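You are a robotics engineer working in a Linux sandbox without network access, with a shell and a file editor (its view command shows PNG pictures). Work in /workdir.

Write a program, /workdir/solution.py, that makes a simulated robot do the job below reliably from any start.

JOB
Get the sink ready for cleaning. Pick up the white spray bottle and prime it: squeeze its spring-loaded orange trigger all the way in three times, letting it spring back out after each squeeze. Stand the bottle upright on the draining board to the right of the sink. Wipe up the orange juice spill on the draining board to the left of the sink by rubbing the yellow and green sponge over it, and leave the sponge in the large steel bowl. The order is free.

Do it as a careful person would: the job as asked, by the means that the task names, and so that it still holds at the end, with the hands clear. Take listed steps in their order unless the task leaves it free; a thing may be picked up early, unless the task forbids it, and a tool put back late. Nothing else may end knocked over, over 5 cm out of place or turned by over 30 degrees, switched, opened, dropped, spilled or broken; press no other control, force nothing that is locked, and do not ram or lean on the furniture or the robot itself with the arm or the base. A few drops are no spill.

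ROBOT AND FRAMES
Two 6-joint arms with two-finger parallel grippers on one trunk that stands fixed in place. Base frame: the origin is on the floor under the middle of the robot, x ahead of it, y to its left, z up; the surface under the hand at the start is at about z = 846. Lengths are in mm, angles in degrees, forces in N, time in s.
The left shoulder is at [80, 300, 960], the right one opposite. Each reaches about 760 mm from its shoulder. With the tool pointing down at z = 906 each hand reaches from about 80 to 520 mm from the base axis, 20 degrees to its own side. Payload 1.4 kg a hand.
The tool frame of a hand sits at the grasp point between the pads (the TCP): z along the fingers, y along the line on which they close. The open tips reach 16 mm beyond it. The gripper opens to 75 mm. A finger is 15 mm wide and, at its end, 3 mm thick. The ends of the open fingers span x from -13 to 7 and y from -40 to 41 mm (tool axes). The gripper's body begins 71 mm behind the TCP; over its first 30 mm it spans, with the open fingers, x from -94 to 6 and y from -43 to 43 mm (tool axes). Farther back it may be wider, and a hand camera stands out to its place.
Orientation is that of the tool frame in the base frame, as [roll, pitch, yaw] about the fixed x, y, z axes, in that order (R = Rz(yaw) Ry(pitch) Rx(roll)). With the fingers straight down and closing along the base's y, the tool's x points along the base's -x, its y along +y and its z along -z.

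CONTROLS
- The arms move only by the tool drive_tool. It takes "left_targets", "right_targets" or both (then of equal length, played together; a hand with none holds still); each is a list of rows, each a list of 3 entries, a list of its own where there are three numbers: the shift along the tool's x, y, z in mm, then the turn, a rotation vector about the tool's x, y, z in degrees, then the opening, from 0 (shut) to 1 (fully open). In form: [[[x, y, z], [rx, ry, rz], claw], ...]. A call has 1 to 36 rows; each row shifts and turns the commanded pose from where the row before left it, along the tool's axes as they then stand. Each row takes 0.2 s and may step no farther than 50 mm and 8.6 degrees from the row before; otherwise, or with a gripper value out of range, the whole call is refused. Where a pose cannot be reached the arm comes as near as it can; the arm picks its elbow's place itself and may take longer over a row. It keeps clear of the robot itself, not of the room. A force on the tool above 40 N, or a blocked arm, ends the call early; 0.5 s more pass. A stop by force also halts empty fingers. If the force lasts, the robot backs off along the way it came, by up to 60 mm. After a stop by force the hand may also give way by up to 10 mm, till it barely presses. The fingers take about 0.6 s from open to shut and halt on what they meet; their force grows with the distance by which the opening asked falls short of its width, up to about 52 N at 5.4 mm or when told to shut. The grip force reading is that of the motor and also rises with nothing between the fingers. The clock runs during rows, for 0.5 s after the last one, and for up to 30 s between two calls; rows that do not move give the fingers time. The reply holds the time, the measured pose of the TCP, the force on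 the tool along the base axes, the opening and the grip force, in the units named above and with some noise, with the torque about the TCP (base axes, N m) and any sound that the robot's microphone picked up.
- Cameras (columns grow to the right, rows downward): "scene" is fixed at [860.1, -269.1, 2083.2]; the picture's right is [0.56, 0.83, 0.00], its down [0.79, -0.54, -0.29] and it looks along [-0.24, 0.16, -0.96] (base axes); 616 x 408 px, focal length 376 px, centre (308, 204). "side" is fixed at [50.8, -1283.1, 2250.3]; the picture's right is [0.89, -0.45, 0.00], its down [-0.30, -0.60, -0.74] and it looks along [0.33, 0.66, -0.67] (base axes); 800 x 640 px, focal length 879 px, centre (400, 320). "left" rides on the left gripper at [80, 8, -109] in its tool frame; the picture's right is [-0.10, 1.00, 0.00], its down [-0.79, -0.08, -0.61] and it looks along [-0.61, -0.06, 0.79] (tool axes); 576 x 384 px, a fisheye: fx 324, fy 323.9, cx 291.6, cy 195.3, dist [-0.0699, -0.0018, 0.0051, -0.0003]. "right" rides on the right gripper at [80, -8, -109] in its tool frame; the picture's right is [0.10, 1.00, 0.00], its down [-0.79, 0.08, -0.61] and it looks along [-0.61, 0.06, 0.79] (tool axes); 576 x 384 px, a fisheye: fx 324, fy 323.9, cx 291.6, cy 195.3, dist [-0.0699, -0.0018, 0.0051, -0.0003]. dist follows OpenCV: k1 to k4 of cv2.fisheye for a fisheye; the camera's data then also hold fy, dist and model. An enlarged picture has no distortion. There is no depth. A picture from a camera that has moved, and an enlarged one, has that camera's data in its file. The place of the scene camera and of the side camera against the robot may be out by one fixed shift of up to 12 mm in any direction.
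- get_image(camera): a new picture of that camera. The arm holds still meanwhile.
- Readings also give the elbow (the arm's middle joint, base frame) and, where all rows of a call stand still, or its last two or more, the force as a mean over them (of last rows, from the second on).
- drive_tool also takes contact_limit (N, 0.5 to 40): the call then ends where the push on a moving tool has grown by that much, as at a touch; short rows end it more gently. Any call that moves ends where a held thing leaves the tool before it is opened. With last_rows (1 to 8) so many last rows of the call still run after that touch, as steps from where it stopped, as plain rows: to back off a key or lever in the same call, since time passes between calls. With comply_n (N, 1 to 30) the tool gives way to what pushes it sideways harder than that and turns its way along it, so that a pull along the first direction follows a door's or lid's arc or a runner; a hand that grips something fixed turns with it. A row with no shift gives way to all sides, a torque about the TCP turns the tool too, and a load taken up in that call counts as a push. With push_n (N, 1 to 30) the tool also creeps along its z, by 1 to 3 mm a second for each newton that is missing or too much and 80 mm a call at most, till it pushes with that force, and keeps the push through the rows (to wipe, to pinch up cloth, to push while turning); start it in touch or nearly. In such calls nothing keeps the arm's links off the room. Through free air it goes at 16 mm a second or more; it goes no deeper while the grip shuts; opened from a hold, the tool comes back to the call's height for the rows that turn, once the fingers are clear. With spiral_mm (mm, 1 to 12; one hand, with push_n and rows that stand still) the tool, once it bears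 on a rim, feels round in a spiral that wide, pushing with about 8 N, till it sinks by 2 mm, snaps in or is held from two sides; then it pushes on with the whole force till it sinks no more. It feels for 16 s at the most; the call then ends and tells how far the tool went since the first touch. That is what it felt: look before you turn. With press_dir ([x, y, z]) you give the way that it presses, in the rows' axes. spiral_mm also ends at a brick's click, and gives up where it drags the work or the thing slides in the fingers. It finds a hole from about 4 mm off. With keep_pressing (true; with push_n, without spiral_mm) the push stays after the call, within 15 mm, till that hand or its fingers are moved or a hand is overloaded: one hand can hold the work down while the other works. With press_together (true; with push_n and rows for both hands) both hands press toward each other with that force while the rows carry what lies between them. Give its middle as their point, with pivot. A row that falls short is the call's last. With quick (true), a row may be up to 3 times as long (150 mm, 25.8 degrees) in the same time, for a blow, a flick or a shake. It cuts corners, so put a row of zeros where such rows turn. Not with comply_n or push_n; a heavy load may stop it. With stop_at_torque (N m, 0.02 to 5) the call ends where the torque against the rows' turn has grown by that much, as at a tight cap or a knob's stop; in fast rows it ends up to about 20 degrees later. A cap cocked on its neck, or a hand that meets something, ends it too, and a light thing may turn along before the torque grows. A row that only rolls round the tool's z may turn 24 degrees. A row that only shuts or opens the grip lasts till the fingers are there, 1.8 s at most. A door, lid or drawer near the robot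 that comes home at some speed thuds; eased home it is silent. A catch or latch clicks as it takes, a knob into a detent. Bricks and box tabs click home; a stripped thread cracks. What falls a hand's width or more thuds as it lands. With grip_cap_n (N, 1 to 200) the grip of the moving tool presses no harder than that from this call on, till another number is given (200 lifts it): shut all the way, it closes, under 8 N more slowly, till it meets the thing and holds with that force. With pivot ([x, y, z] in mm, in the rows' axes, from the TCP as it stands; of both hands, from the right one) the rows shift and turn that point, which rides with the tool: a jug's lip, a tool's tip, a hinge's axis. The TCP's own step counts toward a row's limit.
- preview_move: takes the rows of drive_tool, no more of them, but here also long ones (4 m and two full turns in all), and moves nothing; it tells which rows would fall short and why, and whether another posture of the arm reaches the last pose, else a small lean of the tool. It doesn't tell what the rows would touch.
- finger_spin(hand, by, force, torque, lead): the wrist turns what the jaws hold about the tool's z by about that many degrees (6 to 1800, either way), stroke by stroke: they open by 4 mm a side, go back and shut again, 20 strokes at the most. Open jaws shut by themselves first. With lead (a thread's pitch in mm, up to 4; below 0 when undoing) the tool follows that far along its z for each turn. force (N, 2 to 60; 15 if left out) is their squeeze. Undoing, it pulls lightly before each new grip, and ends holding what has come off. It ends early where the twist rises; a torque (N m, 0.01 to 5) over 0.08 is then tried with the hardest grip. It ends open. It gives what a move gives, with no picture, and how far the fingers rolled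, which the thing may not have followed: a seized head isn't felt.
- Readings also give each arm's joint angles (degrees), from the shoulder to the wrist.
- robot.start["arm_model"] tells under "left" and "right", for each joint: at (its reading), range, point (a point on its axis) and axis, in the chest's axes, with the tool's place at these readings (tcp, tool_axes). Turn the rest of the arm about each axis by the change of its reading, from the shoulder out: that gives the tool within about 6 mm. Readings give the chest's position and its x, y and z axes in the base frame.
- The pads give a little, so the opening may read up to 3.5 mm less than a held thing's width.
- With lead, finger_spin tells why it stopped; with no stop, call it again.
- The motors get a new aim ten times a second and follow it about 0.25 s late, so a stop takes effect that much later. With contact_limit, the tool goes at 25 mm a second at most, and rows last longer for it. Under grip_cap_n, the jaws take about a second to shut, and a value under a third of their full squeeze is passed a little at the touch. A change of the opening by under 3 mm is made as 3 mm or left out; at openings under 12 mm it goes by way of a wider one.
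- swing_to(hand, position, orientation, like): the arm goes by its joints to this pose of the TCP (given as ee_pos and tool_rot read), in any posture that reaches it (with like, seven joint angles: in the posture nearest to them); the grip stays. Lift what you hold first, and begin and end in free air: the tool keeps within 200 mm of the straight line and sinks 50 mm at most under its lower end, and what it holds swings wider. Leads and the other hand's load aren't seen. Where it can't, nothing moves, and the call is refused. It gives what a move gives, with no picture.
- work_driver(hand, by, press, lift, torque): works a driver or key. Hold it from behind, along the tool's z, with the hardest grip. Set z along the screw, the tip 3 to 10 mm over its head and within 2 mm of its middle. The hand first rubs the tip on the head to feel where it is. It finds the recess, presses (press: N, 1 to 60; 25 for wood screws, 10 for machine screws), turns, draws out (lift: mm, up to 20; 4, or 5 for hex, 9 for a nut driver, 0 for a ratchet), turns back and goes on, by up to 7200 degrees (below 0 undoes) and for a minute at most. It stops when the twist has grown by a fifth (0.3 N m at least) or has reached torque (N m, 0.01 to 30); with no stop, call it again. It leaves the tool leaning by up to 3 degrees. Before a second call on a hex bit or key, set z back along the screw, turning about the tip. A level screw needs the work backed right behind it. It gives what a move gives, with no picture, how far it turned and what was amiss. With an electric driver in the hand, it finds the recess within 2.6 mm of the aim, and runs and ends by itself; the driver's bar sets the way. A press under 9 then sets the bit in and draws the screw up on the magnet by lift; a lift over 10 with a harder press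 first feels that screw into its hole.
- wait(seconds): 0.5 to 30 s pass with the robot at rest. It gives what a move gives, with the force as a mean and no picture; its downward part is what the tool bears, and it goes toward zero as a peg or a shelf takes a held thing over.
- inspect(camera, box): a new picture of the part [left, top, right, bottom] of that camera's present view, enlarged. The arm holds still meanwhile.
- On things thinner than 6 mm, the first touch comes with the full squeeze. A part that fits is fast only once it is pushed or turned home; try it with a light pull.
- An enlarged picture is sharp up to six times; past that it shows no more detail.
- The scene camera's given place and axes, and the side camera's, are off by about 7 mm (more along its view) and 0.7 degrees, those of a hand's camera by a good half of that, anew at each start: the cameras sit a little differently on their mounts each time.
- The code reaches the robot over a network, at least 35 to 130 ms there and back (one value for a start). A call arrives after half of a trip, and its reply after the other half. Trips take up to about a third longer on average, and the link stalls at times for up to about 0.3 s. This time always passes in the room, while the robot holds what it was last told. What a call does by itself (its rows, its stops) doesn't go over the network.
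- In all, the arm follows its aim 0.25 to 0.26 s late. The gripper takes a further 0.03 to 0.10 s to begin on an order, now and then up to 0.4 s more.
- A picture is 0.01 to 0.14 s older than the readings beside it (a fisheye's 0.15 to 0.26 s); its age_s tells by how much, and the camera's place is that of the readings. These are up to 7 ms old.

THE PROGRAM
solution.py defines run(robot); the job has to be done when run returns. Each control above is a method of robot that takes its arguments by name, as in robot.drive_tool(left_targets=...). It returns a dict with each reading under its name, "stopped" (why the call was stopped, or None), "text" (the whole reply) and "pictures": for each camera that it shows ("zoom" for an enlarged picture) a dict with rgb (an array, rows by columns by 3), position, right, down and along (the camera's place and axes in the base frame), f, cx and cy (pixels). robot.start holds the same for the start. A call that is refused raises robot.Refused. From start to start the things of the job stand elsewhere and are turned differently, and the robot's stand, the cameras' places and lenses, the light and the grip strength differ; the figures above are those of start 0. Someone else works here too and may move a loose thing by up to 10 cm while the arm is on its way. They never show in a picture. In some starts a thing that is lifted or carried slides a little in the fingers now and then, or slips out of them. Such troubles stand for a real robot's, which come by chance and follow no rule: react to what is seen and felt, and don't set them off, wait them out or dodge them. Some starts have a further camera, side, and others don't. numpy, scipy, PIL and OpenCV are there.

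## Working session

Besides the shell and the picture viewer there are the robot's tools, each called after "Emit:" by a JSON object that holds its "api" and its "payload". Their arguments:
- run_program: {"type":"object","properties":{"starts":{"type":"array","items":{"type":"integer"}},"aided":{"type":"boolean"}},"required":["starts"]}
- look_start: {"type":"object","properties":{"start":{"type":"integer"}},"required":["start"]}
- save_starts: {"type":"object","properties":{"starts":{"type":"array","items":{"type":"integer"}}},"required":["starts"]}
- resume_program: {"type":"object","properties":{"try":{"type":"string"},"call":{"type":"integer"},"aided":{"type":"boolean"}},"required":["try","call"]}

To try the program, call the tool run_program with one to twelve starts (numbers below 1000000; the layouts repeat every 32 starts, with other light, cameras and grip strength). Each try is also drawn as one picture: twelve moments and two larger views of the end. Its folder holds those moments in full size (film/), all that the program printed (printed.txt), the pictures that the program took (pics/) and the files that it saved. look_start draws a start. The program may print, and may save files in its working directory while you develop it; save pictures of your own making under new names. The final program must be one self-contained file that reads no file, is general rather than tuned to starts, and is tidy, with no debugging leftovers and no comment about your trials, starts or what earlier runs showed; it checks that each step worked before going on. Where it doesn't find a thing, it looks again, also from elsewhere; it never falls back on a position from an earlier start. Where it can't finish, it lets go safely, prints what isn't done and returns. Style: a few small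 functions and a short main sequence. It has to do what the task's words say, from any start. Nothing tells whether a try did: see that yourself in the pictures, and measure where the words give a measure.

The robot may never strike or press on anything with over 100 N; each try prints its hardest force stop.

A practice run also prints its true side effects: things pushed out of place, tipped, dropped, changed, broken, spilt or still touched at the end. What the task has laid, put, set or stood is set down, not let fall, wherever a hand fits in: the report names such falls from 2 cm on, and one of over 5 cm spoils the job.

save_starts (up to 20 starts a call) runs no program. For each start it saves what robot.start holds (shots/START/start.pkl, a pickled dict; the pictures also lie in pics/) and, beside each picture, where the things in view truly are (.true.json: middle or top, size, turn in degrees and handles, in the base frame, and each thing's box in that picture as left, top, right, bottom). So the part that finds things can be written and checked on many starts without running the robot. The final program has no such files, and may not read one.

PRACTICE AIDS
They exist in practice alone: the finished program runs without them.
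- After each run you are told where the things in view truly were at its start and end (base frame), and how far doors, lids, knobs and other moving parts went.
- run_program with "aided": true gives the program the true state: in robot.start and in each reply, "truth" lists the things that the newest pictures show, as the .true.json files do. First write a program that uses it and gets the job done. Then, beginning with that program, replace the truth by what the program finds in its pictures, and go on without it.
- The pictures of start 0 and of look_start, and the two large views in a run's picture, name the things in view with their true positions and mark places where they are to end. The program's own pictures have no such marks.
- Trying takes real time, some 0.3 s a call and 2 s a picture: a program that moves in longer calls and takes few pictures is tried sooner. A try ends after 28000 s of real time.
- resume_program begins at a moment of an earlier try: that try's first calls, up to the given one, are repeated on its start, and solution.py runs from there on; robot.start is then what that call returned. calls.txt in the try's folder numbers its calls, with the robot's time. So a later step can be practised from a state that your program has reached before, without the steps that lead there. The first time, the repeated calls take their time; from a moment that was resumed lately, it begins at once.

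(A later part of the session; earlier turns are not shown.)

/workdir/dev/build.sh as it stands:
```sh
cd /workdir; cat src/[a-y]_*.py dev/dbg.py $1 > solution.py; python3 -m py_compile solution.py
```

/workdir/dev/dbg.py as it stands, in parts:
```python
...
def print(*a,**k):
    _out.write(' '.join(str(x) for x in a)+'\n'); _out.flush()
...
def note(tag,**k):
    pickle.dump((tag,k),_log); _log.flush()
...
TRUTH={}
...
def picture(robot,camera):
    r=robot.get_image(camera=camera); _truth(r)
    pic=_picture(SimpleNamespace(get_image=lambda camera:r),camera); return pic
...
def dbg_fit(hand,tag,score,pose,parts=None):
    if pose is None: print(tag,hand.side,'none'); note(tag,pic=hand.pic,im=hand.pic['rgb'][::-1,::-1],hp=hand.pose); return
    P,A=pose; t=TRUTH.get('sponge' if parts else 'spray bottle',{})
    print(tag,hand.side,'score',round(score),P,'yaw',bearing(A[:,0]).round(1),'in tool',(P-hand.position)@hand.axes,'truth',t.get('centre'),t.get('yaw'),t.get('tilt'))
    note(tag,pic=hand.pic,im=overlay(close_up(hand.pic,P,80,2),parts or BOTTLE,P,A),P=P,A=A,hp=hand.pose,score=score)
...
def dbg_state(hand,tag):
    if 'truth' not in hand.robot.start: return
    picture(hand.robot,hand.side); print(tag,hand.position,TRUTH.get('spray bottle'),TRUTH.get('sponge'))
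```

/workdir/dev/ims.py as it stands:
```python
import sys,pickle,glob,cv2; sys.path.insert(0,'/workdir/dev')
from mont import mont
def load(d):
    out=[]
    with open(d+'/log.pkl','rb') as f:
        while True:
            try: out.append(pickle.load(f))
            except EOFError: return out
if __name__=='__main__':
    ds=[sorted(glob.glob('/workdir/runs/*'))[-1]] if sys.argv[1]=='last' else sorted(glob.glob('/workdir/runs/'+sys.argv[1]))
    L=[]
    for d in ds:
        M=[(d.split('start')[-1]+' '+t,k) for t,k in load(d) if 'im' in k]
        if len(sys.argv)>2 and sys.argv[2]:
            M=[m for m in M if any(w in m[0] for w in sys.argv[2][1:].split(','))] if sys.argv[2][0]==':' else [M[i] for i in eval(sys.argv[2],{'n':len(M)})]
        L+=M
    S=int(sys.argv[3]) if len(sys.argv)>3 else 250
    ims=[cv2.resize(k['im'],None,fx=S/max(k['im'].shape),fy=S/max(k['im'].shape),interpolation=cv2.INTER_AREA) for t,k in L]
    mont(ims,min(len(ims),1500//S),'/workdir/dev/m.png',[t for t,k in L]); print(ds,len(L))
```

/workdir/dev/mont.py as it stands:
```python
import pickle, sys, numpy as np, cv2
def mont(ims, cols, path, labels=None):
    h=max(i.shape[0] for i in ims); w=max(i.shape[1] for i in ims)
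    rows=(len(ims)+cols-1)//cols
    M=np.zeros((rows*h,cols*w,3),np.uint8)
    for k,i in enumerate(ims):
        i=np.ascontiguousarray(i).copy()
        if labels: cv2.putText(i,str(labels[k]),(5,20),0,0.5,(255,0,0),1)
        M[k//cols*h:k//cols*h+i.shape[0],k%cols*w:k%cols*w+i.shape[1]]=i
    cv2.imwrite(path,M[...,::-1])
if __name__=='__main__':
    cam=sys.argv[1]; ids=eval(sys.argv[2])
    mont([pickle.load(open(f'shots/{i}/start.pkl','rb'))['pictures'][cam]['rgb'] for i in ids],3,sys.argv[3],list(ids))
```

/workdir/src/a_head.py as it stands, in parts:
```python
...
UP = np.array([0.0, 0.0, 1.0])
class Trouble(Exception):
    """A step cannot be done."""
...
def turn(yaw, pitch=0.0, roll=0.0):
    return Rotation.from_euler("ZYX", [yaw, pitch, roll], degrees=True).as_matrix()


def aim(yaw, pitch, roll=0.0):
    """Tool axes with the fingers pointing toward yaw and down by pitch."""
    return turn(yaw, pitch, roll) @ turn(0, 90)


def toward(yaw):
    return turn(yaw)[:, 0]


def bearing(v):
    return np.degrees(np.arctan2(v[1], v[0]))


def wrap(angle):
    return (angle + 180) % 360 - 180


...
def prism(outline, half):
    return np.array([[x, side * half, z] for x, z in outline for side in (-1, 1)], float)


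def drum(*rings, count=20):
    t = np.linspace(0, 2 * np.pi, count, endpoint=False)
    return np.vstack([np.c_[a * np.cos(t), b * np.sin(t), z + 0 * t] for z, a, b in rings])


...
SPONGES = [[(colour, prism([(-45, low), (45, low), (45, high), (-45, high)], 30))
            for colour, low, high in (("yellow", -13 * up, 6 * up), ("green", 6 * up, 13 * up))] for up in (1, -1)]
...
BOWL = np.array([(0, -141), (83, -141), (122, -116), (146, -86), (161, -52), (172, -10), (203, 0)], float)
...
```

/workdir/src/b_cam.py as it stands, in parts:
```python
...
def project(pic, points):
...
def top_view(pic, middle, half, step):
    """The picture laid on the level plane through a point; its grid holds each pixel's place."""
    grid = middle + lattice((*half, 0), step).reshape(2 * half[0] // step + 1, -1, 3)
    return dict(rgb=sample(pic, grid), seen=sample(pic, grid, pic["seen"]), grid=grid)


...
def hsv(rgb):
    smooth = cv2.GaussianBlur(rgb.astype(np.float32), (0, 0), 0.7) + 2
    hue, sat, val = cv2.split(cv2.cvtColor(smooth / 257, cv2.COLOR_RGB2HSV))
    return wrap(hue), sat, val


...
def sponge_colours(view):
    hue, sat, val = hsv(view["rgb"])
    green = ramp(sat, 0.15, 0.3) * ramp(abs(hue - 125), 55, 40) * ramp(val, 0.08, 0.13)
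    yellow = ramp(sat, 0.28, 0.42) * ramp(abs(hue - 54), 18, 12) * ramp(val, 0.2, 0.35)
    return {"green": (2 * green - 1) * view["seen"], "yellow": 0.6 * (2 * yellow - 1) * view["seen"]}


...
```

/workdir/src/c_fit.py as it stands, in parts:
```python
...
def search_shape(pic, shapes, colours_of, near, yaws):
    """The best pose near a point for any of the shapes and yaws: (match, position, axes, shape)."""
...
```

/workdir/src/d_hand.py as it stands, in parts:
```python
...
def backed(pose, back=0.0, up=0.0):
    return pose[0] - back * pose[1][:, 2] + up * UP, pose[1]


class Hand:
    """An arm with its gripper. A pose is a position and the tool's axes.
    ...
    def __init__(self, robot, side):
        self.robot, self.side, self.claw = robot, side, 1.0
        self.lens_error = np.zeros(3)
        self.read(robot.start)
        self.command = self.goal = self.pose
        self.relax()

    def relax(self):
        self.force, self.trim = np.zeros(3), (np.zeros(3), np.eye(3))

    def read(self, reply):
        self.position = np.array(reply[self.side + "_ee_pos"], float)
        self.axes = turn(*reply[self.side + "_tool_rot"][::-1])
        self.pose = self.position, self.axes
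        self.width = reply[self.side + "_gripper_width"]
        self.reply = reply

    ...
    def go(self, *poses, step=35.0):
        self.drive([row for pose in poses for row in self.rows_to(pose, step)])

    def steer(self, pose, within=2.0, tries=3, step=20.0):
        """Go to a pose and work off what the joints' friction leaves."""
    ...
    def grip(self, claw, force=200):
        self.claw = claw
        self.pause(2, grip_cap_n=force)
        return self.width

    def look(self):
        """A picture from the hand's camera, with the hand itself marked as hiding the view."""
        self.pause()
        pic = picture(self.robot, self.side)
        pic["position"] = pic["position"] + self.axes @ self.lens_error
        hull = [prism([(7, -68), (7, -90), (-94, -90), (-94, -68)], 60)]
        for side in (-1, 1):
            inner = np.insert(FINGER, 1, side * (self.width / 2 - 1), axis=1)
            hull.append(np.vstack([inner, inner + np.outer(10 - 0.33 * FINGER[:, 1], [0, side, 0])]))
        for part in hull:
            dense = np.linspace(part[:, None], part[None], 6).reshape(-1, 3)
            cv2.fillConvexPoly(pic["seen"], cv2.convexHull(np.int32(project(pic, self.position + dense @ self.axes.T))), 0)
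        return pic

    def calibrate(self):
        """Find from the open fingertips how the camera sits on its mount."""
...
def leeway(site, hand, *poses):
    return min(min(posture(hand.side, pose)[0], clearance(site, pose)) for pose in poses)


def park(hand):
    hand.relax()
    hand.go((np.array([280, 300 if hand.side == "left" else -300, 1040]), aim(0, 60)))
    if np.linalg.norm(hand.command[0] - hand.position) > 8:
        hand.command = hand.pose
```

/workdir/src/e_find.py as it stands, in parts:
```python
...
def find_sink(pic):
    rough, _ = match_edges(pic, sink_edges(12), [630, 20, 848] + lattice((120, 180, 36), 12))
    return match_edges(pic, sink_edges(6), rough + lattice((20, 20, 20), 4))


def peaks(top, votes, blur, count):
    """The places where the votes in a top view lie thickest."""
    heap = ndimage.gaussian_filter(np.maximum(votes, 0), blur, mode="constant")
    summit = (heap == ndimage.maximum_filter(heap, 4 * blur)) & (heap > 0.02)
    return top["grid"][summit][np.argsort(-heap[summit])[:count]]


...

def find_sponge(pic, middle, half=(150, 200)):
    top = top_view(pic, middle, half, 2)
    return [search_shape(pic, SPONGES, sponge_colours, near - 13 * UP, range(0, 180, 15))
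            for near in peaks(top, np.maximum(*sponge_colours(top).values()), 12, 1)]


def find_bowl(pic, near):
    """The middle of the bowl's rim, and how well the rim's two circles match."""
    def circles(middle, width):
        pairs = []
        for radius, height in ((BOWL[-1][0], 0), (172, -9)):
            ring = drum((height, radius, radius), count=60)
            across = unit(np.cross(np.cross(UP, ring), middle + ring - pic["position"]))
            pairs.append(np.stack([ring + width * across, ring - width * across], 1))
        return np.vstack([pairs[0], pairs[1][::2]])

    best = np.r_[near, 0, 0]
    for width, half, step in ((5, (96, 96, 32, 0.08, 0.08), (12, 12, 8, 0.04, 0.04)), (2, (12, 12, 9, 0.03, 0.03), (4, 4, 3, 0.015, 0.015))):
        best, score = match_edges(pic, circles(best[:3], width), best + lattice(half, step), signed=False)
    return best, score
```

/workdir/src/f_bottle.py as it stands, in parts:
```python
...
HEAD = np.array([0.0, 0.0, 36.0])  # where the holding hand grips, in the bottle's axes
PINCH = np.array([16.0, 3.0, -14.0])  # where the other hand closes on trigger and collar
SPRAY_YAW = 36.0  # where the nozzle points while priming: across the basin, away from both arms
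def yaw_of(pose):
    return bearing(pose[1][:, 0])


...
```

```bash
cd /workdir; tail -n +9 $(ls -d runs/* | tail -1)/dbg.txt | cut -c1-260; python3 dev/ims.py last
```

```text
lens [-5.3  1.2 -3.6] [ 0.3 -0.8  0.2]
  r t16.1 n7 p[ 405.7 -123.8 1046.5] e[31.5 56.2  0.1] lag[0.3 1.8 1.5] [ 0.5 -0.2 -0.1] w75.0 g0.0 f[-4.8 -2.6 -4.1]  
survey right none
  r t32.4 n7 p[ 284.5 -298.9 1042.8] e[-0.3 59.5 -0. ] lag[-4.5 -1.1 -2.8] [0.3 0.5 0. ] w75.0 g0.1 f[2.3 2.1 2.4]  
  l t34.4 n7 p[ 407.   120.  1069.7] e[-26.7  55.6   0.6] lag[-1.  -2.  -1.7] [-1.3  0.4 -0.6] w75.0 g0.0 f[-4.6  3.1 -6. ]  
survey left score 1570 [587.4 -26.6 933.9] yaw 38.4 in tool [-111.1  -48.4  240.5] truth [583.0, -5.0, 832.0] -139.0 0
plan right (0, 40) 36.0
  l t51.4 n7 p[ 283.   299.8 1042.2] e[ 0.6 59.4  0.7] lag[-3.   0.2 -2.2] [-0.6  0.6 -0.7] w75.0 g0.1 f[ 3.5 -0.9  2.6]  
  r t54.5 n13 p[ 542.2  -66.4 1011. ] e[38.5 41.5  0.6] lag[-2.8  1.7 10.3] [-0.1 -1.5 -0.6] w75.0 g0.0 f[8.3 3.8 2.1]  
sight right score 552 [593.    0.2 913.3] yaw 38.9 in tool [ 19.5  20.2 125.5] truth [583.0, -5.0, 832.0] -139.0 0
  r t58.8 n4 p[566.2 -22.9 978.1] e[39.2 40.3  0.2] lag[ 3.   3.8 -3.1] [-0.3 -0.3 -0.2] w75.0 g0.1 f[-8.6 -5.4 -2.6]  
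  r t59.6 n1 p[568.6 -20.2 974.7] e[39.3 40.3  0.3] lag[ 2.9  4.2 -2.2] [-0.6 -0.5 -0.4] w75.0 g0.1 f[-2.  -1.8 -0.6]  
sight right score 542 [589.8   4.5 913.4] yaw 38.9 in tool [26.3  5.6 64.1] truth [583.0, -5.0, 832.0] -139.0 0
  r t63.8 n3 p[588.9   4.4 947.1] e[39.3 40.3  0.2] lag[ 3.3  3.2 -0.2] [-0.6 -0.5 -0.3] w75.0 g0.0 f[-9.2 -6.4 -0.8]  
sight right score 642 [588.1   5.2 914.3] yaw 38.6 in tool [25.2  1.  21.1] truth [583.0, -5.0, 832.0] -139.0 0
  r t67.3 n1 p[588.5   5.9 947.9] e[38.8 40.2 -0.3] lag[ 1.9  2.3 -0. ] [-0.5 -0.4  0.1] w75.0 g0.0 f[-2.4 -1.8 -0.5]  
  r t68.0 n1 p[590.    6.2 948.3] e[38.6 39.7  0.2] lag[0.1 1.4 1.5] [-0.4 -0.1 -0.1] w75.0 g0.1 f[8.3 4.5 1.8]  
  r t72.4 n2 p[590.   6. 948.] e[38.  39.8  0. ] lag[0.1 1.6 1.8] [ 0.2 -0.2  0.1] w24.1 g12.3 f[1.8 0.8 0.3] {'grip_cap_n': 12} 
  r t73.3 n2 p[590.   6. 948.] e[38.  39.8  0. ] lag[0.1 1.6 1.8] [ 0.2 -0.2  0.1] w23.9 g49.0 f[ 0.6 -0.5 -0.5] {'grip_cap_n': 200} 
  r t76.7 n14 p[ 489.9  -95.4 1018.7] e[35.6 40.6  0.3] lag[21.3 10.2 62. ] [ -0.9 -11.7  -2.9] w23.9 g48.7 f[10.   3.9 -3.7]  
lifted [ 489.9  -95.4 1018.7] {'name': 'spray bottle', 'centre': [477.0, -102.0, 903.0], 'size': [111.0, 58.0, 270.0], 'yaw': -142.0, 'tilt': 1, 'foot_top_z': [767.0, 1038.0]} {'name': 'sponge', 'centre': [398.0, 461.0, 863.0], 'corners': [[451.0, 470.0, 850.0
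  l t80.2 n14 p[437.5   7.7 994.6] e[-53.7   5.7   0.2] lag[-0.7 -2.8 -4.4] [-0.3  0.3 -0.2] w75.0 g0.1 f[ 0.7 -0.5  2.2]  
sight left score 1134 [ 465.5 -106.5 1008.7] yaw 36.3 in tool [-25.2 -44.6 106.8] truth [477.0, -103.0, 903.0] -142.0 1
  l t84.2 n3 p[ 442.   -48.3 1003.3] e[-54.    5.5   0.5] lag[ 2.2 -2.2 -2.9] [ 0.3  0.5 -0.5] w75.0 g0.0 f[-5.7  4.6  0.5]  
  l t85.0 n1 p[ 444.   -49.5 1000. ] e[-53.6   6.1   0. ] lag[ 2.  -2.8 -1.8] [ 0.2  0.3 -0.4] w75.0 g0.0 f[-2.9  3.5 -0.8]  
sight left score 1222 [ 467.2 -105.7 1007.4] yaw 38.8 in tool [-13.7 -14.7  57.8] truth [477.0, -103.0, 902.0] -142.0 1
  l t89.0 n2 p[462.  -74.1 997.8] e[-50.8   6.1  -0.1] lag[ 1.9 -1.7 -4. ] [-0.1  0.3 -0.3] w75.0 g0.1 f[-4.4  4.8  0.1]  
sight left score 985 [ 468.1 -106.4 1006.1] yaw 39.5 in tool [-11.1 -15.5  27.9] truth [477.0, -103.0, 902.0] -142.0 1
  l t92.6 n2 p[476.5 -92.2 992.7] e[-50.8   6.2  -0.2] lag[ 3.8 -3.5 -2.8] [ 0.5  0.2 -0.1] w75.0 g0.0 f[-5.1  5.8  0.9]  
trigger -0.0 75.0 {'name': 'spray bottle', 'centre': [484.0, -116.0, 903.0], 'size': [111.0, 58.0, 270.0], 'yaw': -143.0, 'tilt': 2, 'foot_top_z': [766.0, 1039.0]}
  l t95.8 n2 p[475.7 -95.6 993.8] e[-50.8   6.1  -1.5] lag[ 4.6 -0.1 -3.9] [0.5 0.3 1.2] w49.8 g30.2 f[-4.2  4.2 -0.6] {'grip_cap_n': 35} ['heard: click']
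  l t97.0 n3 p[475.8 -95.7 993.8] e[-50.8   6.1  -1.5] lag[ 4.5  0.  -3.9] [0.5 0.3 1.2] w49.8 g29.8 f[-2.8  2.9  0.1]  
trigger 20.0 49.8 {'name': 'spray bottle', 'centre': [490.0, -112.0, 906.0], 'size': [111.0, 58.0, 270.0], 'yaw': -143.0, 'tilt': 2, 'foot_top_z': [769.0, 1042.0]}
  l t98.9 n2 p[481.2 -89.8 992.5] e[-49.5   6.4  -1.3] lag[-0.9 -5.9 -2.6] [-0.8  0.1  0.9] w74.8 g0.0 f[-2.2  3.6  0.9] {'grip_cap_n': 200} 
  l t99.9 n2 p[481.1 -89.9 992.5] e[-49.6   6.4  -1.2] lag[-0.8 -5.8 -2.6] [-0.7  0.1  0.9] w74.8 g0.1 f[-1.4  5.1  0.1]  
trigger -0.0 74.8 {'name': 'spray bottle', 'centre': [488.0, -113.0, 905.0], 'size': [111.0, 58.0, 270.0], 'yaw': -143.0, 'tilt': 1, 'foot_top_z': [769.0, 1040.0]}
  l t103.0 n2 p[475.5 -95.9 993.2] e[-50.8   6.3  -1.7] lag[ 4.8  0.2 -3.3] [0.5 0.2 1.3] w49.1 g30.0 f[-1.4  2.9  0.8] {'grip_cap_n': 35} ['heard: click']
  l t104.1 n3 p[475.5 -95.9 993.2] e[-50.8   6.3  -1.7] lag[ 4.8  0.2 -3.3] [0.5 0.2 1.3] w49.1 g29.6 f[-1.4  3.1  1.4]  
trigger 20.0 49.1 {'name': 'spray bottle', 'centre': [491.0, -111.0, 906.0], 'size': [111.0, 58.0, 270.0], 'yaw': -143.0, 'tilt': 2, 'foot_top_z': [770.0, 1043.0]}
  l t106.2 n2 p[481.2 -90.3 991.7] e[-49.6   6.4  -1. ] lag[-0.9 -5.4 -1.8] [-0.7  0.   0.7] w74.9 g0.0 f[-0.3  2.5  0.6] {'grip_cap_n': 200} 
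  l t107.1 n2 p[481.2 -90.3 991.7] e[-49.6   6.4  -1. ] lag[-0.9 -5.4 -1.8] [-0.7  0.   0.6] w74.9 g0.1 f[-0.9  2.9  1.1]  
trigger -0.0 74.9 {'name': 'spray bottle', 'centre': [488.0, -113.0, 904.0], 'size': [111.0, 58.0, 270.0], 'yaw': -143.0, 'tilt': 1, 'foot_top_z': [768.0, 1040.0]}
  l t110.2 n2 p[476.2 -95.6 992.2] e[-50.7   6.4  -1.6] lag[ 4.1 -0.1 -2.3] [0.4 0.  1.2] w48.8 g29.3 f[-1.3  2.1  0.3] {'grip_cap_n': 35} ['heard: click']
  l t111.4 n3 p[476.2 -95.6 992.2] e[-50.7   6.4  -1.6] lag[ 4.1 -0.1 -2.3] [0.4 0.  1.2] w48.8 g29.8 f[-2.   1.5  0.2]  
trigger 20.0 48.8 {'name': 'spray bottle', 'centre': [491.0, -110.0, 906.0], 'size': [111.0, 58.0, 270.0], 'yaw': -143.0, 'tilt': 2, 'foot_top_z': [770.0, 1043.0]}
  l t113.4 n2 p[481.4 -90.1 990.6] e[-49.4   6.7  -1. ] lag[-1.1 -5.6 -0.7] [-0.9 -0.3  0.6] w74.8 g0.1 f[-1.   2.4  0.4] {'grip_cap_n': 200} 
  l t114.3 n2 p[481.4 -90.2 990.6] e[-49.4   6.7  -0.9] lag[-1.1 -5.5 -0.7] [-0.9 -0.3  0.5] w74.8 g0.1 f[-1.8  3.1  1.8]  
trigger -0.0 74.8 {'name': 'spray bottle', 'centre': [488.0, -112.0, 904.0], 'size': [111.0, 58.0, 270.0], 'yaw': -143.0, 'tilt': 1, 'foot_top_z': [768.0, 1041.0]}
  l t117.5 n9 p[ 419.7  -17.2 1071.2] e[-49.1   7.9  -1. ] lag[-1.4  0.4  8.9] [ 0.1 -0.7 -0.1] w74.8 g0.1 f[ 0.2 -0.5 -3.3]  
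  l t120.3 n11 p[ 280.   296.5 1037.1] e[-0.9 59.6 -0.9] lag[0.  3.5 2.9] [0.9 0.4 0.9] w74.8 g0.1 f[-0.3 -2.  -0.4]  
  r t125.1 n21 p[ 504.  -371.6 1146.5] e[-1.2 39.6 -0.9] lag[15.6  0.2 50. ] [  0.1 -10.6  -1.2] w23.9 g49.0 f[ -8.4   2.7 -15.7]  
over [ 504.  -371.6 1146.5] {'name': 'spray bottle', 'centre': [495.0, -373.0, 1032.0], 'size': [111.0, 58.0, 270.0], 'yaw': -178.0, 'tilt': 1, 'foot_top_z': [896.0, 1169.0]} {'name': 'sponge', 'centre': [398.0, 461.0, 863.0], 'corners': [[451.0, 470.0, 850.0]
  r t126.9 n6 p[ 509.  -372.  1096.7] e[-0.8 40.6 -0.4] lag[14.1 -0.2 56.3] [ -0.4 -11.7  -1.7] w23.9 g48.9 f[ 6.8 -0.7 -2.3]  
  r t128.3 n4 p[ 506.9 -372.7 1094.4] e[-0.3 40.9 -0.1] lag[-0.9  0.7  6.6] [ 0.3 -0.9  0.1] w23.9 g49.2 f[4.6 1.8 0.9]  
  r t129.0 n1 p[ 506.6 -372.7 1094.1] e[-0.2 40.7 -0.1] lag[0.3 0.  0.3] [ 0.2 -0.7  0.1] w23.9 g49.1 f[4.4 0.7 5.8]  
stood [ 506.6 -372.7 1094.1] {'name': 'spray bottle', 'centre': [496.0, -373.0, 982.0], 'size': [111.0, 58.0, 270.0], 'yaw': -178.0, 'tilt': 1, 'foot_top_z': [846.0, 1117.0]} {'name': 'sponge', 'centre': [398.0, 461.0, 863.0], 'corners': [[451.0, 470.0, 850.0]
  r t131.3 n2 p[ 506.7 -371.6 1094.1] e[-0.3 40.8 -0.2] lag[ 0.2 -1.1  0.3] [ 0.3 -0.8  0.2] w75.0 g0.0 f[ 0.8 -0.3 -1.1] {'grip_cap_n': 200} 
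  r t133.2 n7 p[ 446.1 -373.9 1215.8] e[-0.3 39.6 -0.4] lag[-0.5  1.2  0. ] [0.3 0.4 0.4] w75.0 g0.1 f[-4.8  2.9 -8.7]  
  r t135.4 n8 p[ 280.2 -298.9 1041.7] e[ 0.4 60.   0.2] lag[-0.2 -1.1 -1.7] [-0.4  0.  -0.2] w75.0 g0.1 f[-0.3 -0.6 -1. ]  
['/workdir/runs/010_start10'] 17
```

View /workdir/dev/m.png

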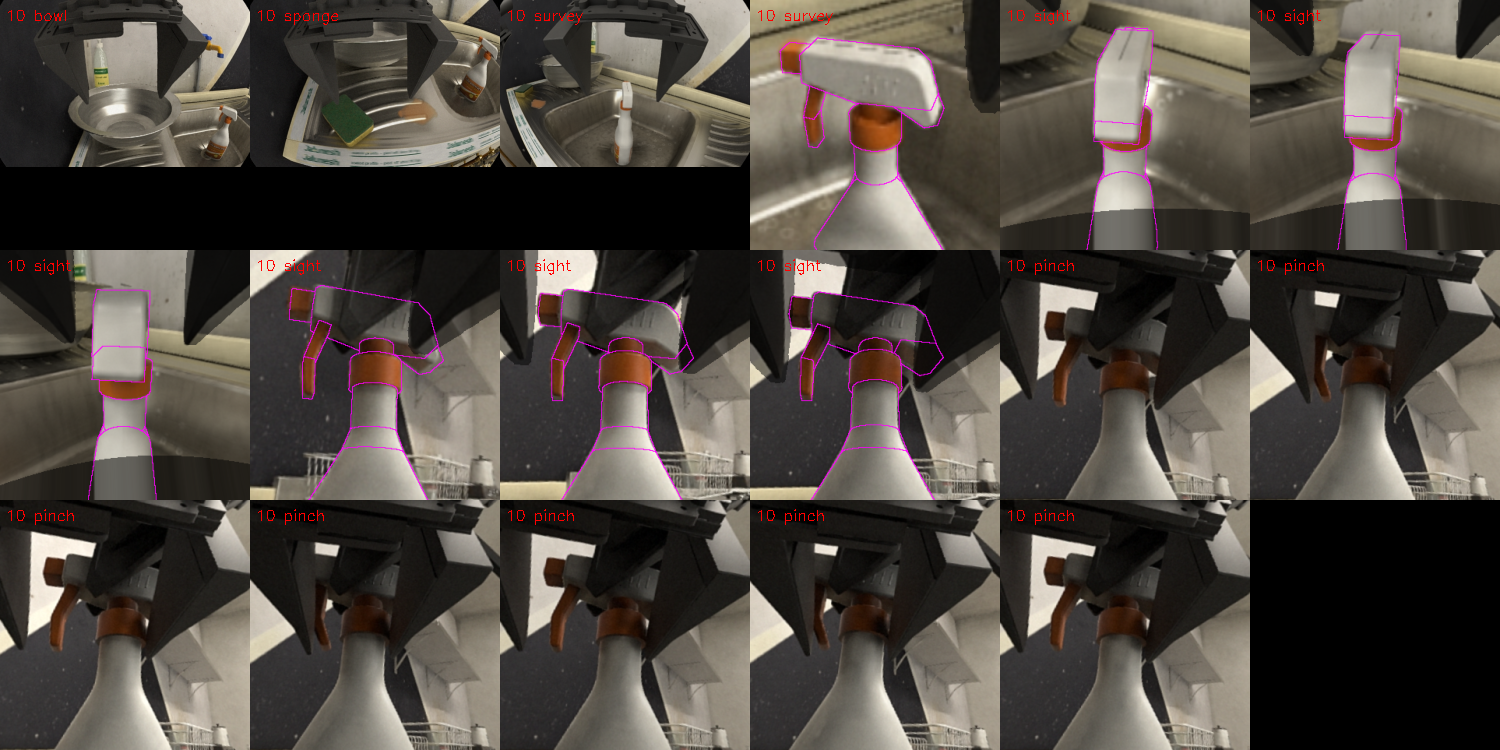

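```bash
cd /workdir; sed -i 's/PINCH = np.array(\[16.0, 3.0, -14.0\])/PINCH = np.array([16.0, 4.0, -19.0])/' src/f_bottle.py; python3 dev/ims.py last '[0,1]' 700
```

```text
['/workdir/runs/010_start10'] 2
```

View /workdir/dev/m.png

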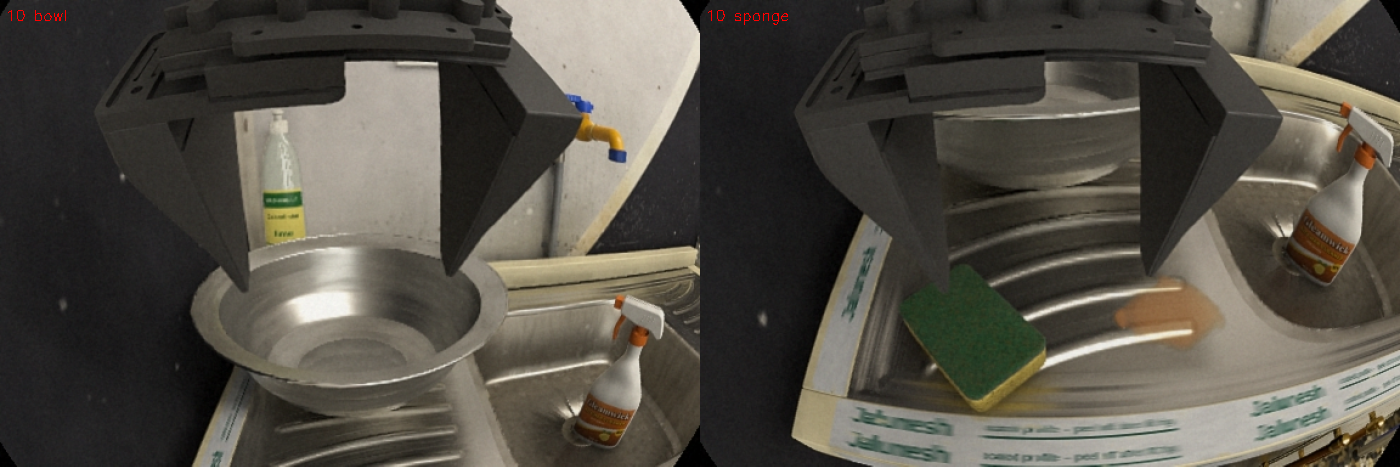

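```bash
cd /workdir; cat > /tmp/c.py <<'E'
import glob,sys,time; sys.path.insert(0,'/workdir/dev')
exec(''.join(open(f).read() for f in sorted(glob.glob('/workdir/src/[a-f]_*.py'))))
np.set_printoptions(precision=0,suppress=True,linewidth=150)
L=SimpleNamespace(side='left')
box=prism([(-45,-24),(45,-24),(45,2),(-45,2)],27)
tips=np.array([(x,s*40,z) for s in(-1,1) for x,z in ((7,12),(-5,15))])
for S in ((605,-50),(605,50),(655,50),(655,100)):
    site=SimpleNamespace(sink=np.array([*S,848.])); site.bowl=site.sink+[70,421,144]
    rad=bearing(site.bowl-[60,300,0])
    for pg in (50,60,70):
        w=max((leeway(site,L,*[(site.sink+[-175+dx,320+dy,22],aim(az,pg)) for dx,dy in ((20,25),(20,-25),(-25,25),(-25,-25))]),az) for az in range(-90,91,10))
        pts=np.vstack([box@aim(0,pg),tips]); mid=np.array([0,0,-11])@aim(0,pg); res=[]
        for az,pitch,roll,out in itertools.product(range(-40,41,10),range(25,76,5),range(-100,101,20),(-80,-50,-25,0,25)):
            A=aim(rad+az,pitch,roll); p=site.bowl+out*toward(rad); q=pts@A.T+out*toward(rad)
            p[2]+=(np.interp(np.hypot(q[:,0],q[:,1]),*BOWL.T)-q[:,2]).max()
            fall=p[2]+(A@mid)[2]-(site.bowl[2]-141+13)
            if fall>60: continue
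            r=leeway(site,L,(p,A))
            if r>0: res.append((round(fall),round(r),az,pitch,roll,out))
        print(S,pg,'wipe',round(w[0]),w[1],[min([x for x in res if x[1]>m],default=None) for m in (3,10,18)])
E
python3 /tmp/c.py
```

```text
(605, -50) 50 wipe 8 20 [(13, 4, -10, 45, 40, 25), (20, 11, 0, 40, -60, 25), (22, 19, 0, 45, -60, 25)]
(605, -50) 60 wipe 0 20 [(12, 6, -20, 50, 40, 25), (16, 11, -10, 40, -60, 25), (16, 19, -10, 45, -60, 25)]
(605, -50) 70 wipe 3 -90 [(12, 4, -40, 55, 60, -25), (12, 12, -40, 55, 60, 0), (18, 20, -10, 45, -60, 25)]
(605, 50) 50 wipe 8 20 [(13, 4, -10, 45, 40, 25), (20, 11, 0, 40, -60, 25), (29, 20, -20, 40, 80, 25)]
(605, 50) 60 wipe 0 20 [(16, 4, 0, 45, -40, 25), (16, 11, -10, 40, -60, 25), (25, 19, -20, 40, 80, 25)]
(605, 50) 70 wipe 3 -90 [(12, 4, -40, 55, 60, -25), (18, 11, -20, 45, 60, 25), (20, 19, 0, 40, -80, 25)]
(655, 50) 50 wipe 8 20 [(17, 5, -20, 40, 0, -50), (27, 13, -20, 35, 80, 25), None]
(655, 50) 60 wipe 0 20 [(22, 4, -10, 40, -20, -50), (24, 11, -10, 35, 80, 25), None]
(655, 50) 70 wipe 3 -90 [(20, 5, -40, 40, 80, 0), (21, 11, -20, 35, 80, 25), None]
(655, 100) 50 wipe 8 20 [(17, 5, -20, 40, 0, -50), None, None]
(655, 100) 60 wipe 0 20 [(22, 4, -10, 40, -20, -50), None, None]
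(655, 100) 70 wipe 3 -90 [(20, 5, -30, 40, 80, 0), None, None]
```

```bash
cd /workdir; python3 - <<'E'
s=open('src/e_find.py').read()
a=s.index('def find_sponge'); b=s.index('def find_bowl')
s=s[:a]+'''def find_sponge(pic, middle, half=(150, 220)):
    """The sponge lying in a level patch: its match and its pose."""
    top = top_view(pic, middle, half, 2)
    found = [search_shape(pic, SPONGES, sponge_colours, near - 13 * UP, range(0, 180, 15))
             for near in peaks(top, np.maximum(*sponge_colours(top).values()), 12, 2)]
    found = [(score, (position, axes)) for score, position, axes, _ in found if abs(position[2] - middle[2]) < 55]
    return max(found, key=lambda one: one[0], default=(0, None))


def find_juice(pic, sink):
    """The points of the left draining board that show orange juice."""
    top = top_view(pic, sink + [-130, 380, 0], (124, 170), 2)
    seen = top["seen"] > 0.99
    steel = np.median(top["rgb"][seen], axis=0)
    hue, sat, val = hsv(np.clip(top["rgb"] * steel.mean() / steel, 0, 255))
    juice = ndimage.binary_opening(seen & (abs(hue - 25) < 13) & (sat > 0.2) & (val > 0.12), np.ones((2, 2)))
    dbg_juice(pic, top, juice)
    return top["grid"][juice]


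'''+s[b:]
s=s.replace("heap > 0.02","heap > 0.005")
open('src/e_find.py','w').write(s)
s=open('src/d_hand.py').read()
s=s.replace("self.lens_error = np.zeros(3)\n","self.lens_error, self.held = np.zeros(3), []\n")
s=s.replace("(-94, -90), (-94, -68)], 60)]","(-94, -90), (-94, -68)], 60), *self.held]")
open('src/d_hand.py','w').write(s)
open('dev/dbg.py','a').write('''def dbg_juice(pic,top,juice):
    im=top['rgb'].copy(); im[top['seen']<.99]//=2; im[cv2.morphologyEx(np.uint8(juice),cv2.MORPH_GRADIENT,np.ones((2,2)))>0]=[255,0,255]
    P=top['grid'][juice]; print('juice',len(P)*4,'mm2',*((P.min(0),P.max(0)) if len(P) else ())); note('juice',pic=pic,im=cv2.resize(im[::-1,::-1],None,fx=2,fy=2))
def dbg_bowl(pic,B,s):
    im=pic['rgb'].copy(); im[pic['seen']<.5]//=2; ring=drum((0,203,203),count=60); ring[:,2]+=ring[:,:2]@B[3:]
    for u,v in project(pic,ring+B[:3]): cv2.circle(im,(int(u),int(v)),1,(255,0,255),-1)
    print('bowl',B[:3],B[3:]*57,round(s,2),TRUTH.get('large steel bowl',{}).get('centre')); note('bowl',pic=pic,im=im[::-1,::-1],B=B)
''')
E
cat > src/g_sponge.py <<'E'


# ---------------------------------------------------------------- the sponge

SPONGE_GRIP = np.array([-10.0, 0.0, 11.0])  # where the hand grips, from the sponge's middle (x: away from the wrist)
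SPONGE_BOX = prism([(-45, -13), (45, -13), (45, 13), (-45, 13)], 28)


def look_at_board(site, y=420):
    site.left.go((site.sink + [-250, y, 150], aim(5, 76)))
    return site.left.look()


def survey_bowl(site):
    site.left.go((site.sink + [-260, 400, 320], aim(5, 50)))
    pic = site.left.look()
    found, score = find_bowl(pic, site.bowl)
    dbg_bowl(pic, found, score)
    if score < 0.3:
        raise Trouble("the bowl is not seen")
    site.bowl = found[:3]


def sponge_pose(sponge, yaw, pitch):
    """The hand's pose across the sponge, from that end which is nearer to a yaw."""
    yaw += wrap(2 * (yaw_of(sponge) - yaw)) / 2
    return sponge[0] + turn(yaw) @ SPONGE_GRIP, aim(yaw, pitch)


def take_sponge(site, sponge):
    hand = site.left

    def merit(way):
        pose = sponge_pose(sponge, *way)
        return min(leeway(site, hand, pose, backed(pose, 40), backed(pose, 70, 15)), 15) - 0.3 * abs(way[1] - 54)

    way = max(itertools.product(yaw_of(sponge) + np.array([0, 180]), range(48, 85, 6)), key=merit)
    print("sponge way", way, merit(way))
    pose = sponge_pose(sponge, *way)
    hand.go(backed(pose, 90, 90), backed(pose, 70, 15))
    for back in (35, 0):
        score, position, axes, parts = search_shape(hand.look(), SPONGES, sponge_colours, sponge[0], yaw_of(sponge) + np.array([-12, 0, 12]))
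        dbg_fit(hand, "sponge", score, (position, axes), parts)
        if score < 1000 or np.linalg.norm(position - sponge[0]) > 45:
            raise Trouble("the sponge is not where it was")
        sponge = position, axes
        hand.steer(backed(sponge_pose(sponge, *way), back), within=2.5, step=12)
    if not 20 < hand.grip(0, 20) < 64:
        raise Trouble("the fingers did not close on the sponge")
    hand.held = [(SPONGE_BOX - SPONGE_GRIP) @ aim(0, way[1])]
    dbg_state(hand, "gripped")
    height = hand.position[2]
    hand.go(backed(hand.goal, 0, 20), backed(hand.goal, 70, 40), backed(hand.goal, 90, 100), step=20)
    return way[1], height


def rub(site, juice, pitch, height):
    """Press the sponge on the board and rub it to and fro over the juice."""
    hand = site.left
    low, high = juice.min(0), juice.max(0)
    middle, reach = (low + high) / 2, np.maximum((high - low) / 2, 25)
    spots = [np.r_[middle[:2] + [x * (reach[0] - 10), y * reach[1]], height]
             for x, y in ((-1, -1), (-1, 1), (0, -1), (0, 1), (1, -1), (1, 1), (0, -1), (0, 1), (-1, -1), (-1, 1))]

    def strokes(yaw):
        return [(spot + toward(yaw) * SPONGE_GRIP[0], aim(yaw, pitch)) for spot in spots]

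    yaw = max(range(-60, 61, 10), key=lambda yaw: leeway(site, hand, *strokes(yaw)))
    poses = strokes(yaw)
    print("rub", yaw, leeway(site, hand, *poses))
    hand.go(backed(poses[0], 60, 80), backed(poses[0], 20, 20))
    hand.go(poses[0], step=8)
    hand.force = -6 * UP
    for pose in poses:
        hand.go(pose, step=18)
        dbg_state(hand, "rub")
    hand.relax()
    hand.go(poses[-1], backed(poses[-1], 20, 20), backed(poses[-1], 60, 80), step=20)


def plan_drop(site):
    """The poses on the way into the bowl; at the last the sponge touches it and lies as low as may be."""
    hand = site.left
    radial = bearing(site.bowl - [60, 300, 0])
    touching = np.vstack([hand.held[0], prism([(7, 12), (-5, 15)], 40)])
    plans = []
    for yaw, pitch, roll, out in itertools.product(range(-40, 21, 10), range(30, 56, 5), range(-80, 81, 20), (-50, -25, 0, 25)):
        axes, spot = aim(radial + yaw, pitch, roll), out * toward(radial)
        points = spot + touching @ axes.T
        spot[2] = (np.interp(np.hypot(points[:, 0], points[:, 1]), *BOWL.T) - points[:, 2]).max()
        pose = site.bowl + spot, axes
        way = [backed(pose, 100, 130), backed(pose, 40, 50), pose]
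        sag = (spot + axes @ hand.held[0].mean(0))[2] - BOWL[0][1] - 13
        if sag < 45:
            plans.append((min(leeway(site, hand, *way), 15) - 0.5 * sag, way, (yaw, pitch, roll, out, sag)))
    print("drop", max(plans, key=lambda plan: plan[0])[::2])
    return max(plans, key=lambda plan: plan[0])[1]


def lay_sponge(site):
    hand = site.left
    survey_bowl(site)
    high, near, down = plan_drop(site)
    hand.go(high)
    hand.steer(near, within=5)
    hand.go(backed(down, 0, -15), step=8)
    dbg_state(hand, "down")
    hand.grip(1)
    hand.held = []
    dbg_state(hand, "open")
    hand.go(near, high, step=20)
    park(hand)


def sponge_job(site):
    survey_bowl(site)
    pic = look_at_board(site)
    juice = find_juice(pic, site.sink)
    score, sponge = find_sponge(pic, site.sink + [-150, 400, 26])
    dbg_fit(site.left, "sponge", score, sponge, SPONGES[0])
    pitch, height = take_sponge(site, sponge)
    find_juice(look_at_board(site, 440), site.sink)
    for _ in range(3):
        rub(site, juice, pitch, height)
        if len(find_juice(look_at_board(site, 440), site.sink)) < 3:
            break
    lay_sponge(site)
E
cat > dev/e7.py <<'E'
def run(robot):
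    site=SimpleNamespace(robot=robot,left=Hand(robot,'left'),right=Hand(robot,'right'))
    L,R=site.left,site.right
    L.go((L.position+[-60,0,25],L.axes)); park(L)
    R.go((R.position+[-20,0,60],R.axes)); park(R)
    pic=picture(robot,'scene'); site.sink,sc=find_sink(pic); site.sink[2]=848
    note('scene',pic=pic,sink=site.sink); print('sink',site.sink,sc,TRUTH.get('right draining board'))
    site.bowl=site.sink+[70,421,144]
    L.calibrate(); R.calibrate(); print('lens',L.lens_error,R.lens_error)
    try: sponge_job(site)
    except Trouble as e: print('TROUBLE',e)
E
python3 - <<'E'
s=open('/workdir/dev/dbg.py').read()
s=s.replace("picture(hand.robot,hand.side); print(tag,hand.position,TRUTH.get('spray bottle'),TRUTH.get('sponge'))","""pic=picture(hand.robot,hand.side); b=TRUTH.get('spray bottle',{}); sp=TRUTH.get('sponge',{})
    print(tag,hand.position,'bottle',[b.get(k) for k in ('centre','yaw','tilt')],'sponge',sp.get('centre'),[c[2] for c in sp.get('corners',[])],'bowl',[TRUTH.get('large steel bowl',{}).get(k) for k in('centre','tilt')])
    if tag!='rub': note(tag,im=pic['rgb'][::-1,::-1])""")
open('/workdir/dev/dbg.py','w').write(s)
E
sh dev/build.sh dev/e7.py
```

```text
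(no output)
```

Emit:
{"api": "run_program", "payload": {"starts": [10], "aided": true}}

```text
start 10: the program ran to its end; ended at 34 s after 24 calls; force stops 0; side effects: sponge is still touched; sponge was laid on the spill, not wiped over it; picture: runs/011_start10/film.png
truly, at the start (base frame, mm): spray bottle middle [583.0, -5.0, 832.0], turned -139.0 degrees; spray bottle trigger middle [611.0, 18.0, 922.0], turned to -0.0 degrees (shut 0.0, open 20.0); right draining board top [605.0, -385.0, 846.0], turned -90.0 degrees; sponge middle [398.0, 461.0, 863.0]; large steel bowl middle [675.0, 421.0, 919.0], turned -90.0 degrees; black cupboard door middle [321.0, 281.0, 473.0], turned to 0.0 degrees (shut 0.0, open 92.0); white cupboard door middle [321.0, -261.0, 473.0], turned to 0.0 degrees (shut 0.0, open 110.0); stop cock middle [203.0, 602.0, 1160.0], turned to 90.0 degrees (shut 0.0, open 90.0)
truly, at the end (base frame, mm): spray bottle middle [583.0, -5.0, 832.0], turned -139.0 degrees; right draining board top [605.0, -385.0, 846.0], turned -90.0 degrees; sponge middle [401.0, 463.0, 865.0]; large steel bowl middle [675.0, 421.0, 919.0], turned -90.0 degrees; stop cock middle [203.0, 602.0, 1160.0], turned to 90.0 degrees (shut 0.0, open 90.0)
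truly, parts that move: spray bottle trigger turns from 0 (shut) to 20 (open) degrees: -0 at the start, -0 to -0 on the way, -0 at the end; black cupboard door turns from 0 (shut) to 92 (open) degrees: 0 at the start, 0 to 0 on the way, 0 at the end; white cupboard door turns from 0 (shut) to 110 (open) degrees: 0 at the start, 0 to 0 on the way, 0 at the end; stop cock turns from 0 (shut) to 90 (open) degrees: 90 at the start, 90 to 90 on the way, 90 at the end
```

```bash
cd /workdir; tail -n +5 $(ls -d runs/* | tail -1)/dbg.txt | cut -c1-200; python3 dev/ims.py last '' 375
```

```text
sink [606.   8. 848.] 0.90813994 {'name': 'right draining board', 'top': [605.0, -385.0, 846.0], 'size': [250.0, 440.0], 'yaw': -90.0}
lens [-4.6  2.  -3.1] [ 0.3 -1.2  0.2]
  l t9.1 n6 p[ 346.7  408.9 1167.9] e[ 5.4 49.9  0.2] lag[-0.7 -0.9  0.1] [-0.4  0.1 -0.2] w75.0 g0.1 f[-2.4 -3.2 -4.8]  
bowl [720. 445. 995.] [1.4 2.3] 0.39 [675.0, 421.0, 919.0]
  l t13.5 n5 p[ 355.9  430.7 1003.9] e[ 5.3 75.3 -0. ] lag[ 0.1 -2.7 -5.9] [-0.3  0.7  0. ] w75.0 g0.2 f[-2.4  0.3  0.9]  
juice 3168 mm2 [406. 276. 848.] [476. 358. 848.]
sponge left score 5511 [401.8 464.9 882.9] yaw 41.6 in tool [-16.6  30.1 129.4] truth [398.0, 461.0, 863.0] None None
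sponge way (np.float64(41.645379808162446), 54) 15.0
  l t20.1 n10 p[365.2 431.1 968.8] e[41.  53.5 -0.7] lag[-1.6 -0.2 -3.3] [0.7 0.5 0.7] w75.0 g0.0 f[ 1.4 -0.8  1.6]  
sponge left score 4499 [396.  461.9 881.9] yaw 41.9 in tool [16.4  3.3 95.6] truth [398.0, 461.0, 863.0] None None
  l t24.0 n4 p[373.6 442.1 926.1] e[41.6 53.5 -0.1] lag[-0.4 -0.6 -4.8] [0.3 0.5 0.1] w75.0 g0.1 f[ 1.3 -0.8  2.2]  
  l t25.0 n1 p[373.4 440.9 921.8] e[41.8 53.9 -0.1] lag[-0.5  0.1 -4.4] [0.3 0.5 0.2] w75.0 g0.1 f[-3.8 -1.3 -0.6]  
sponge left score 3221 [394.3 462.  878.7] yaw 42.0 in tool [ 1.   1.2 51.5] truth [398.0, 461.0, 863.0] None None
  l t28.9 n4 p[387.5 455.  890.9] e[42.5 54.   0. ] lag[-1.  -0.2 -5. ] [-0.3  0.4  0.1] w75.0 g0.0 f[-0.1 -0.9  2. ]  
  l t34.5 n2 p[394.4 457.8 895.9] e[41.5 52.1 -0.9] lag[ -7.9  -3.  -10. ] [0.7 2.3 1. ] w4.3 g17.8 f[-1.2 -1.6  3.1] {'grip_cap_n': 20} 
TROUBLE the fingers did not close on the sponge
['/workdir/runs/011_start10'] 5
```

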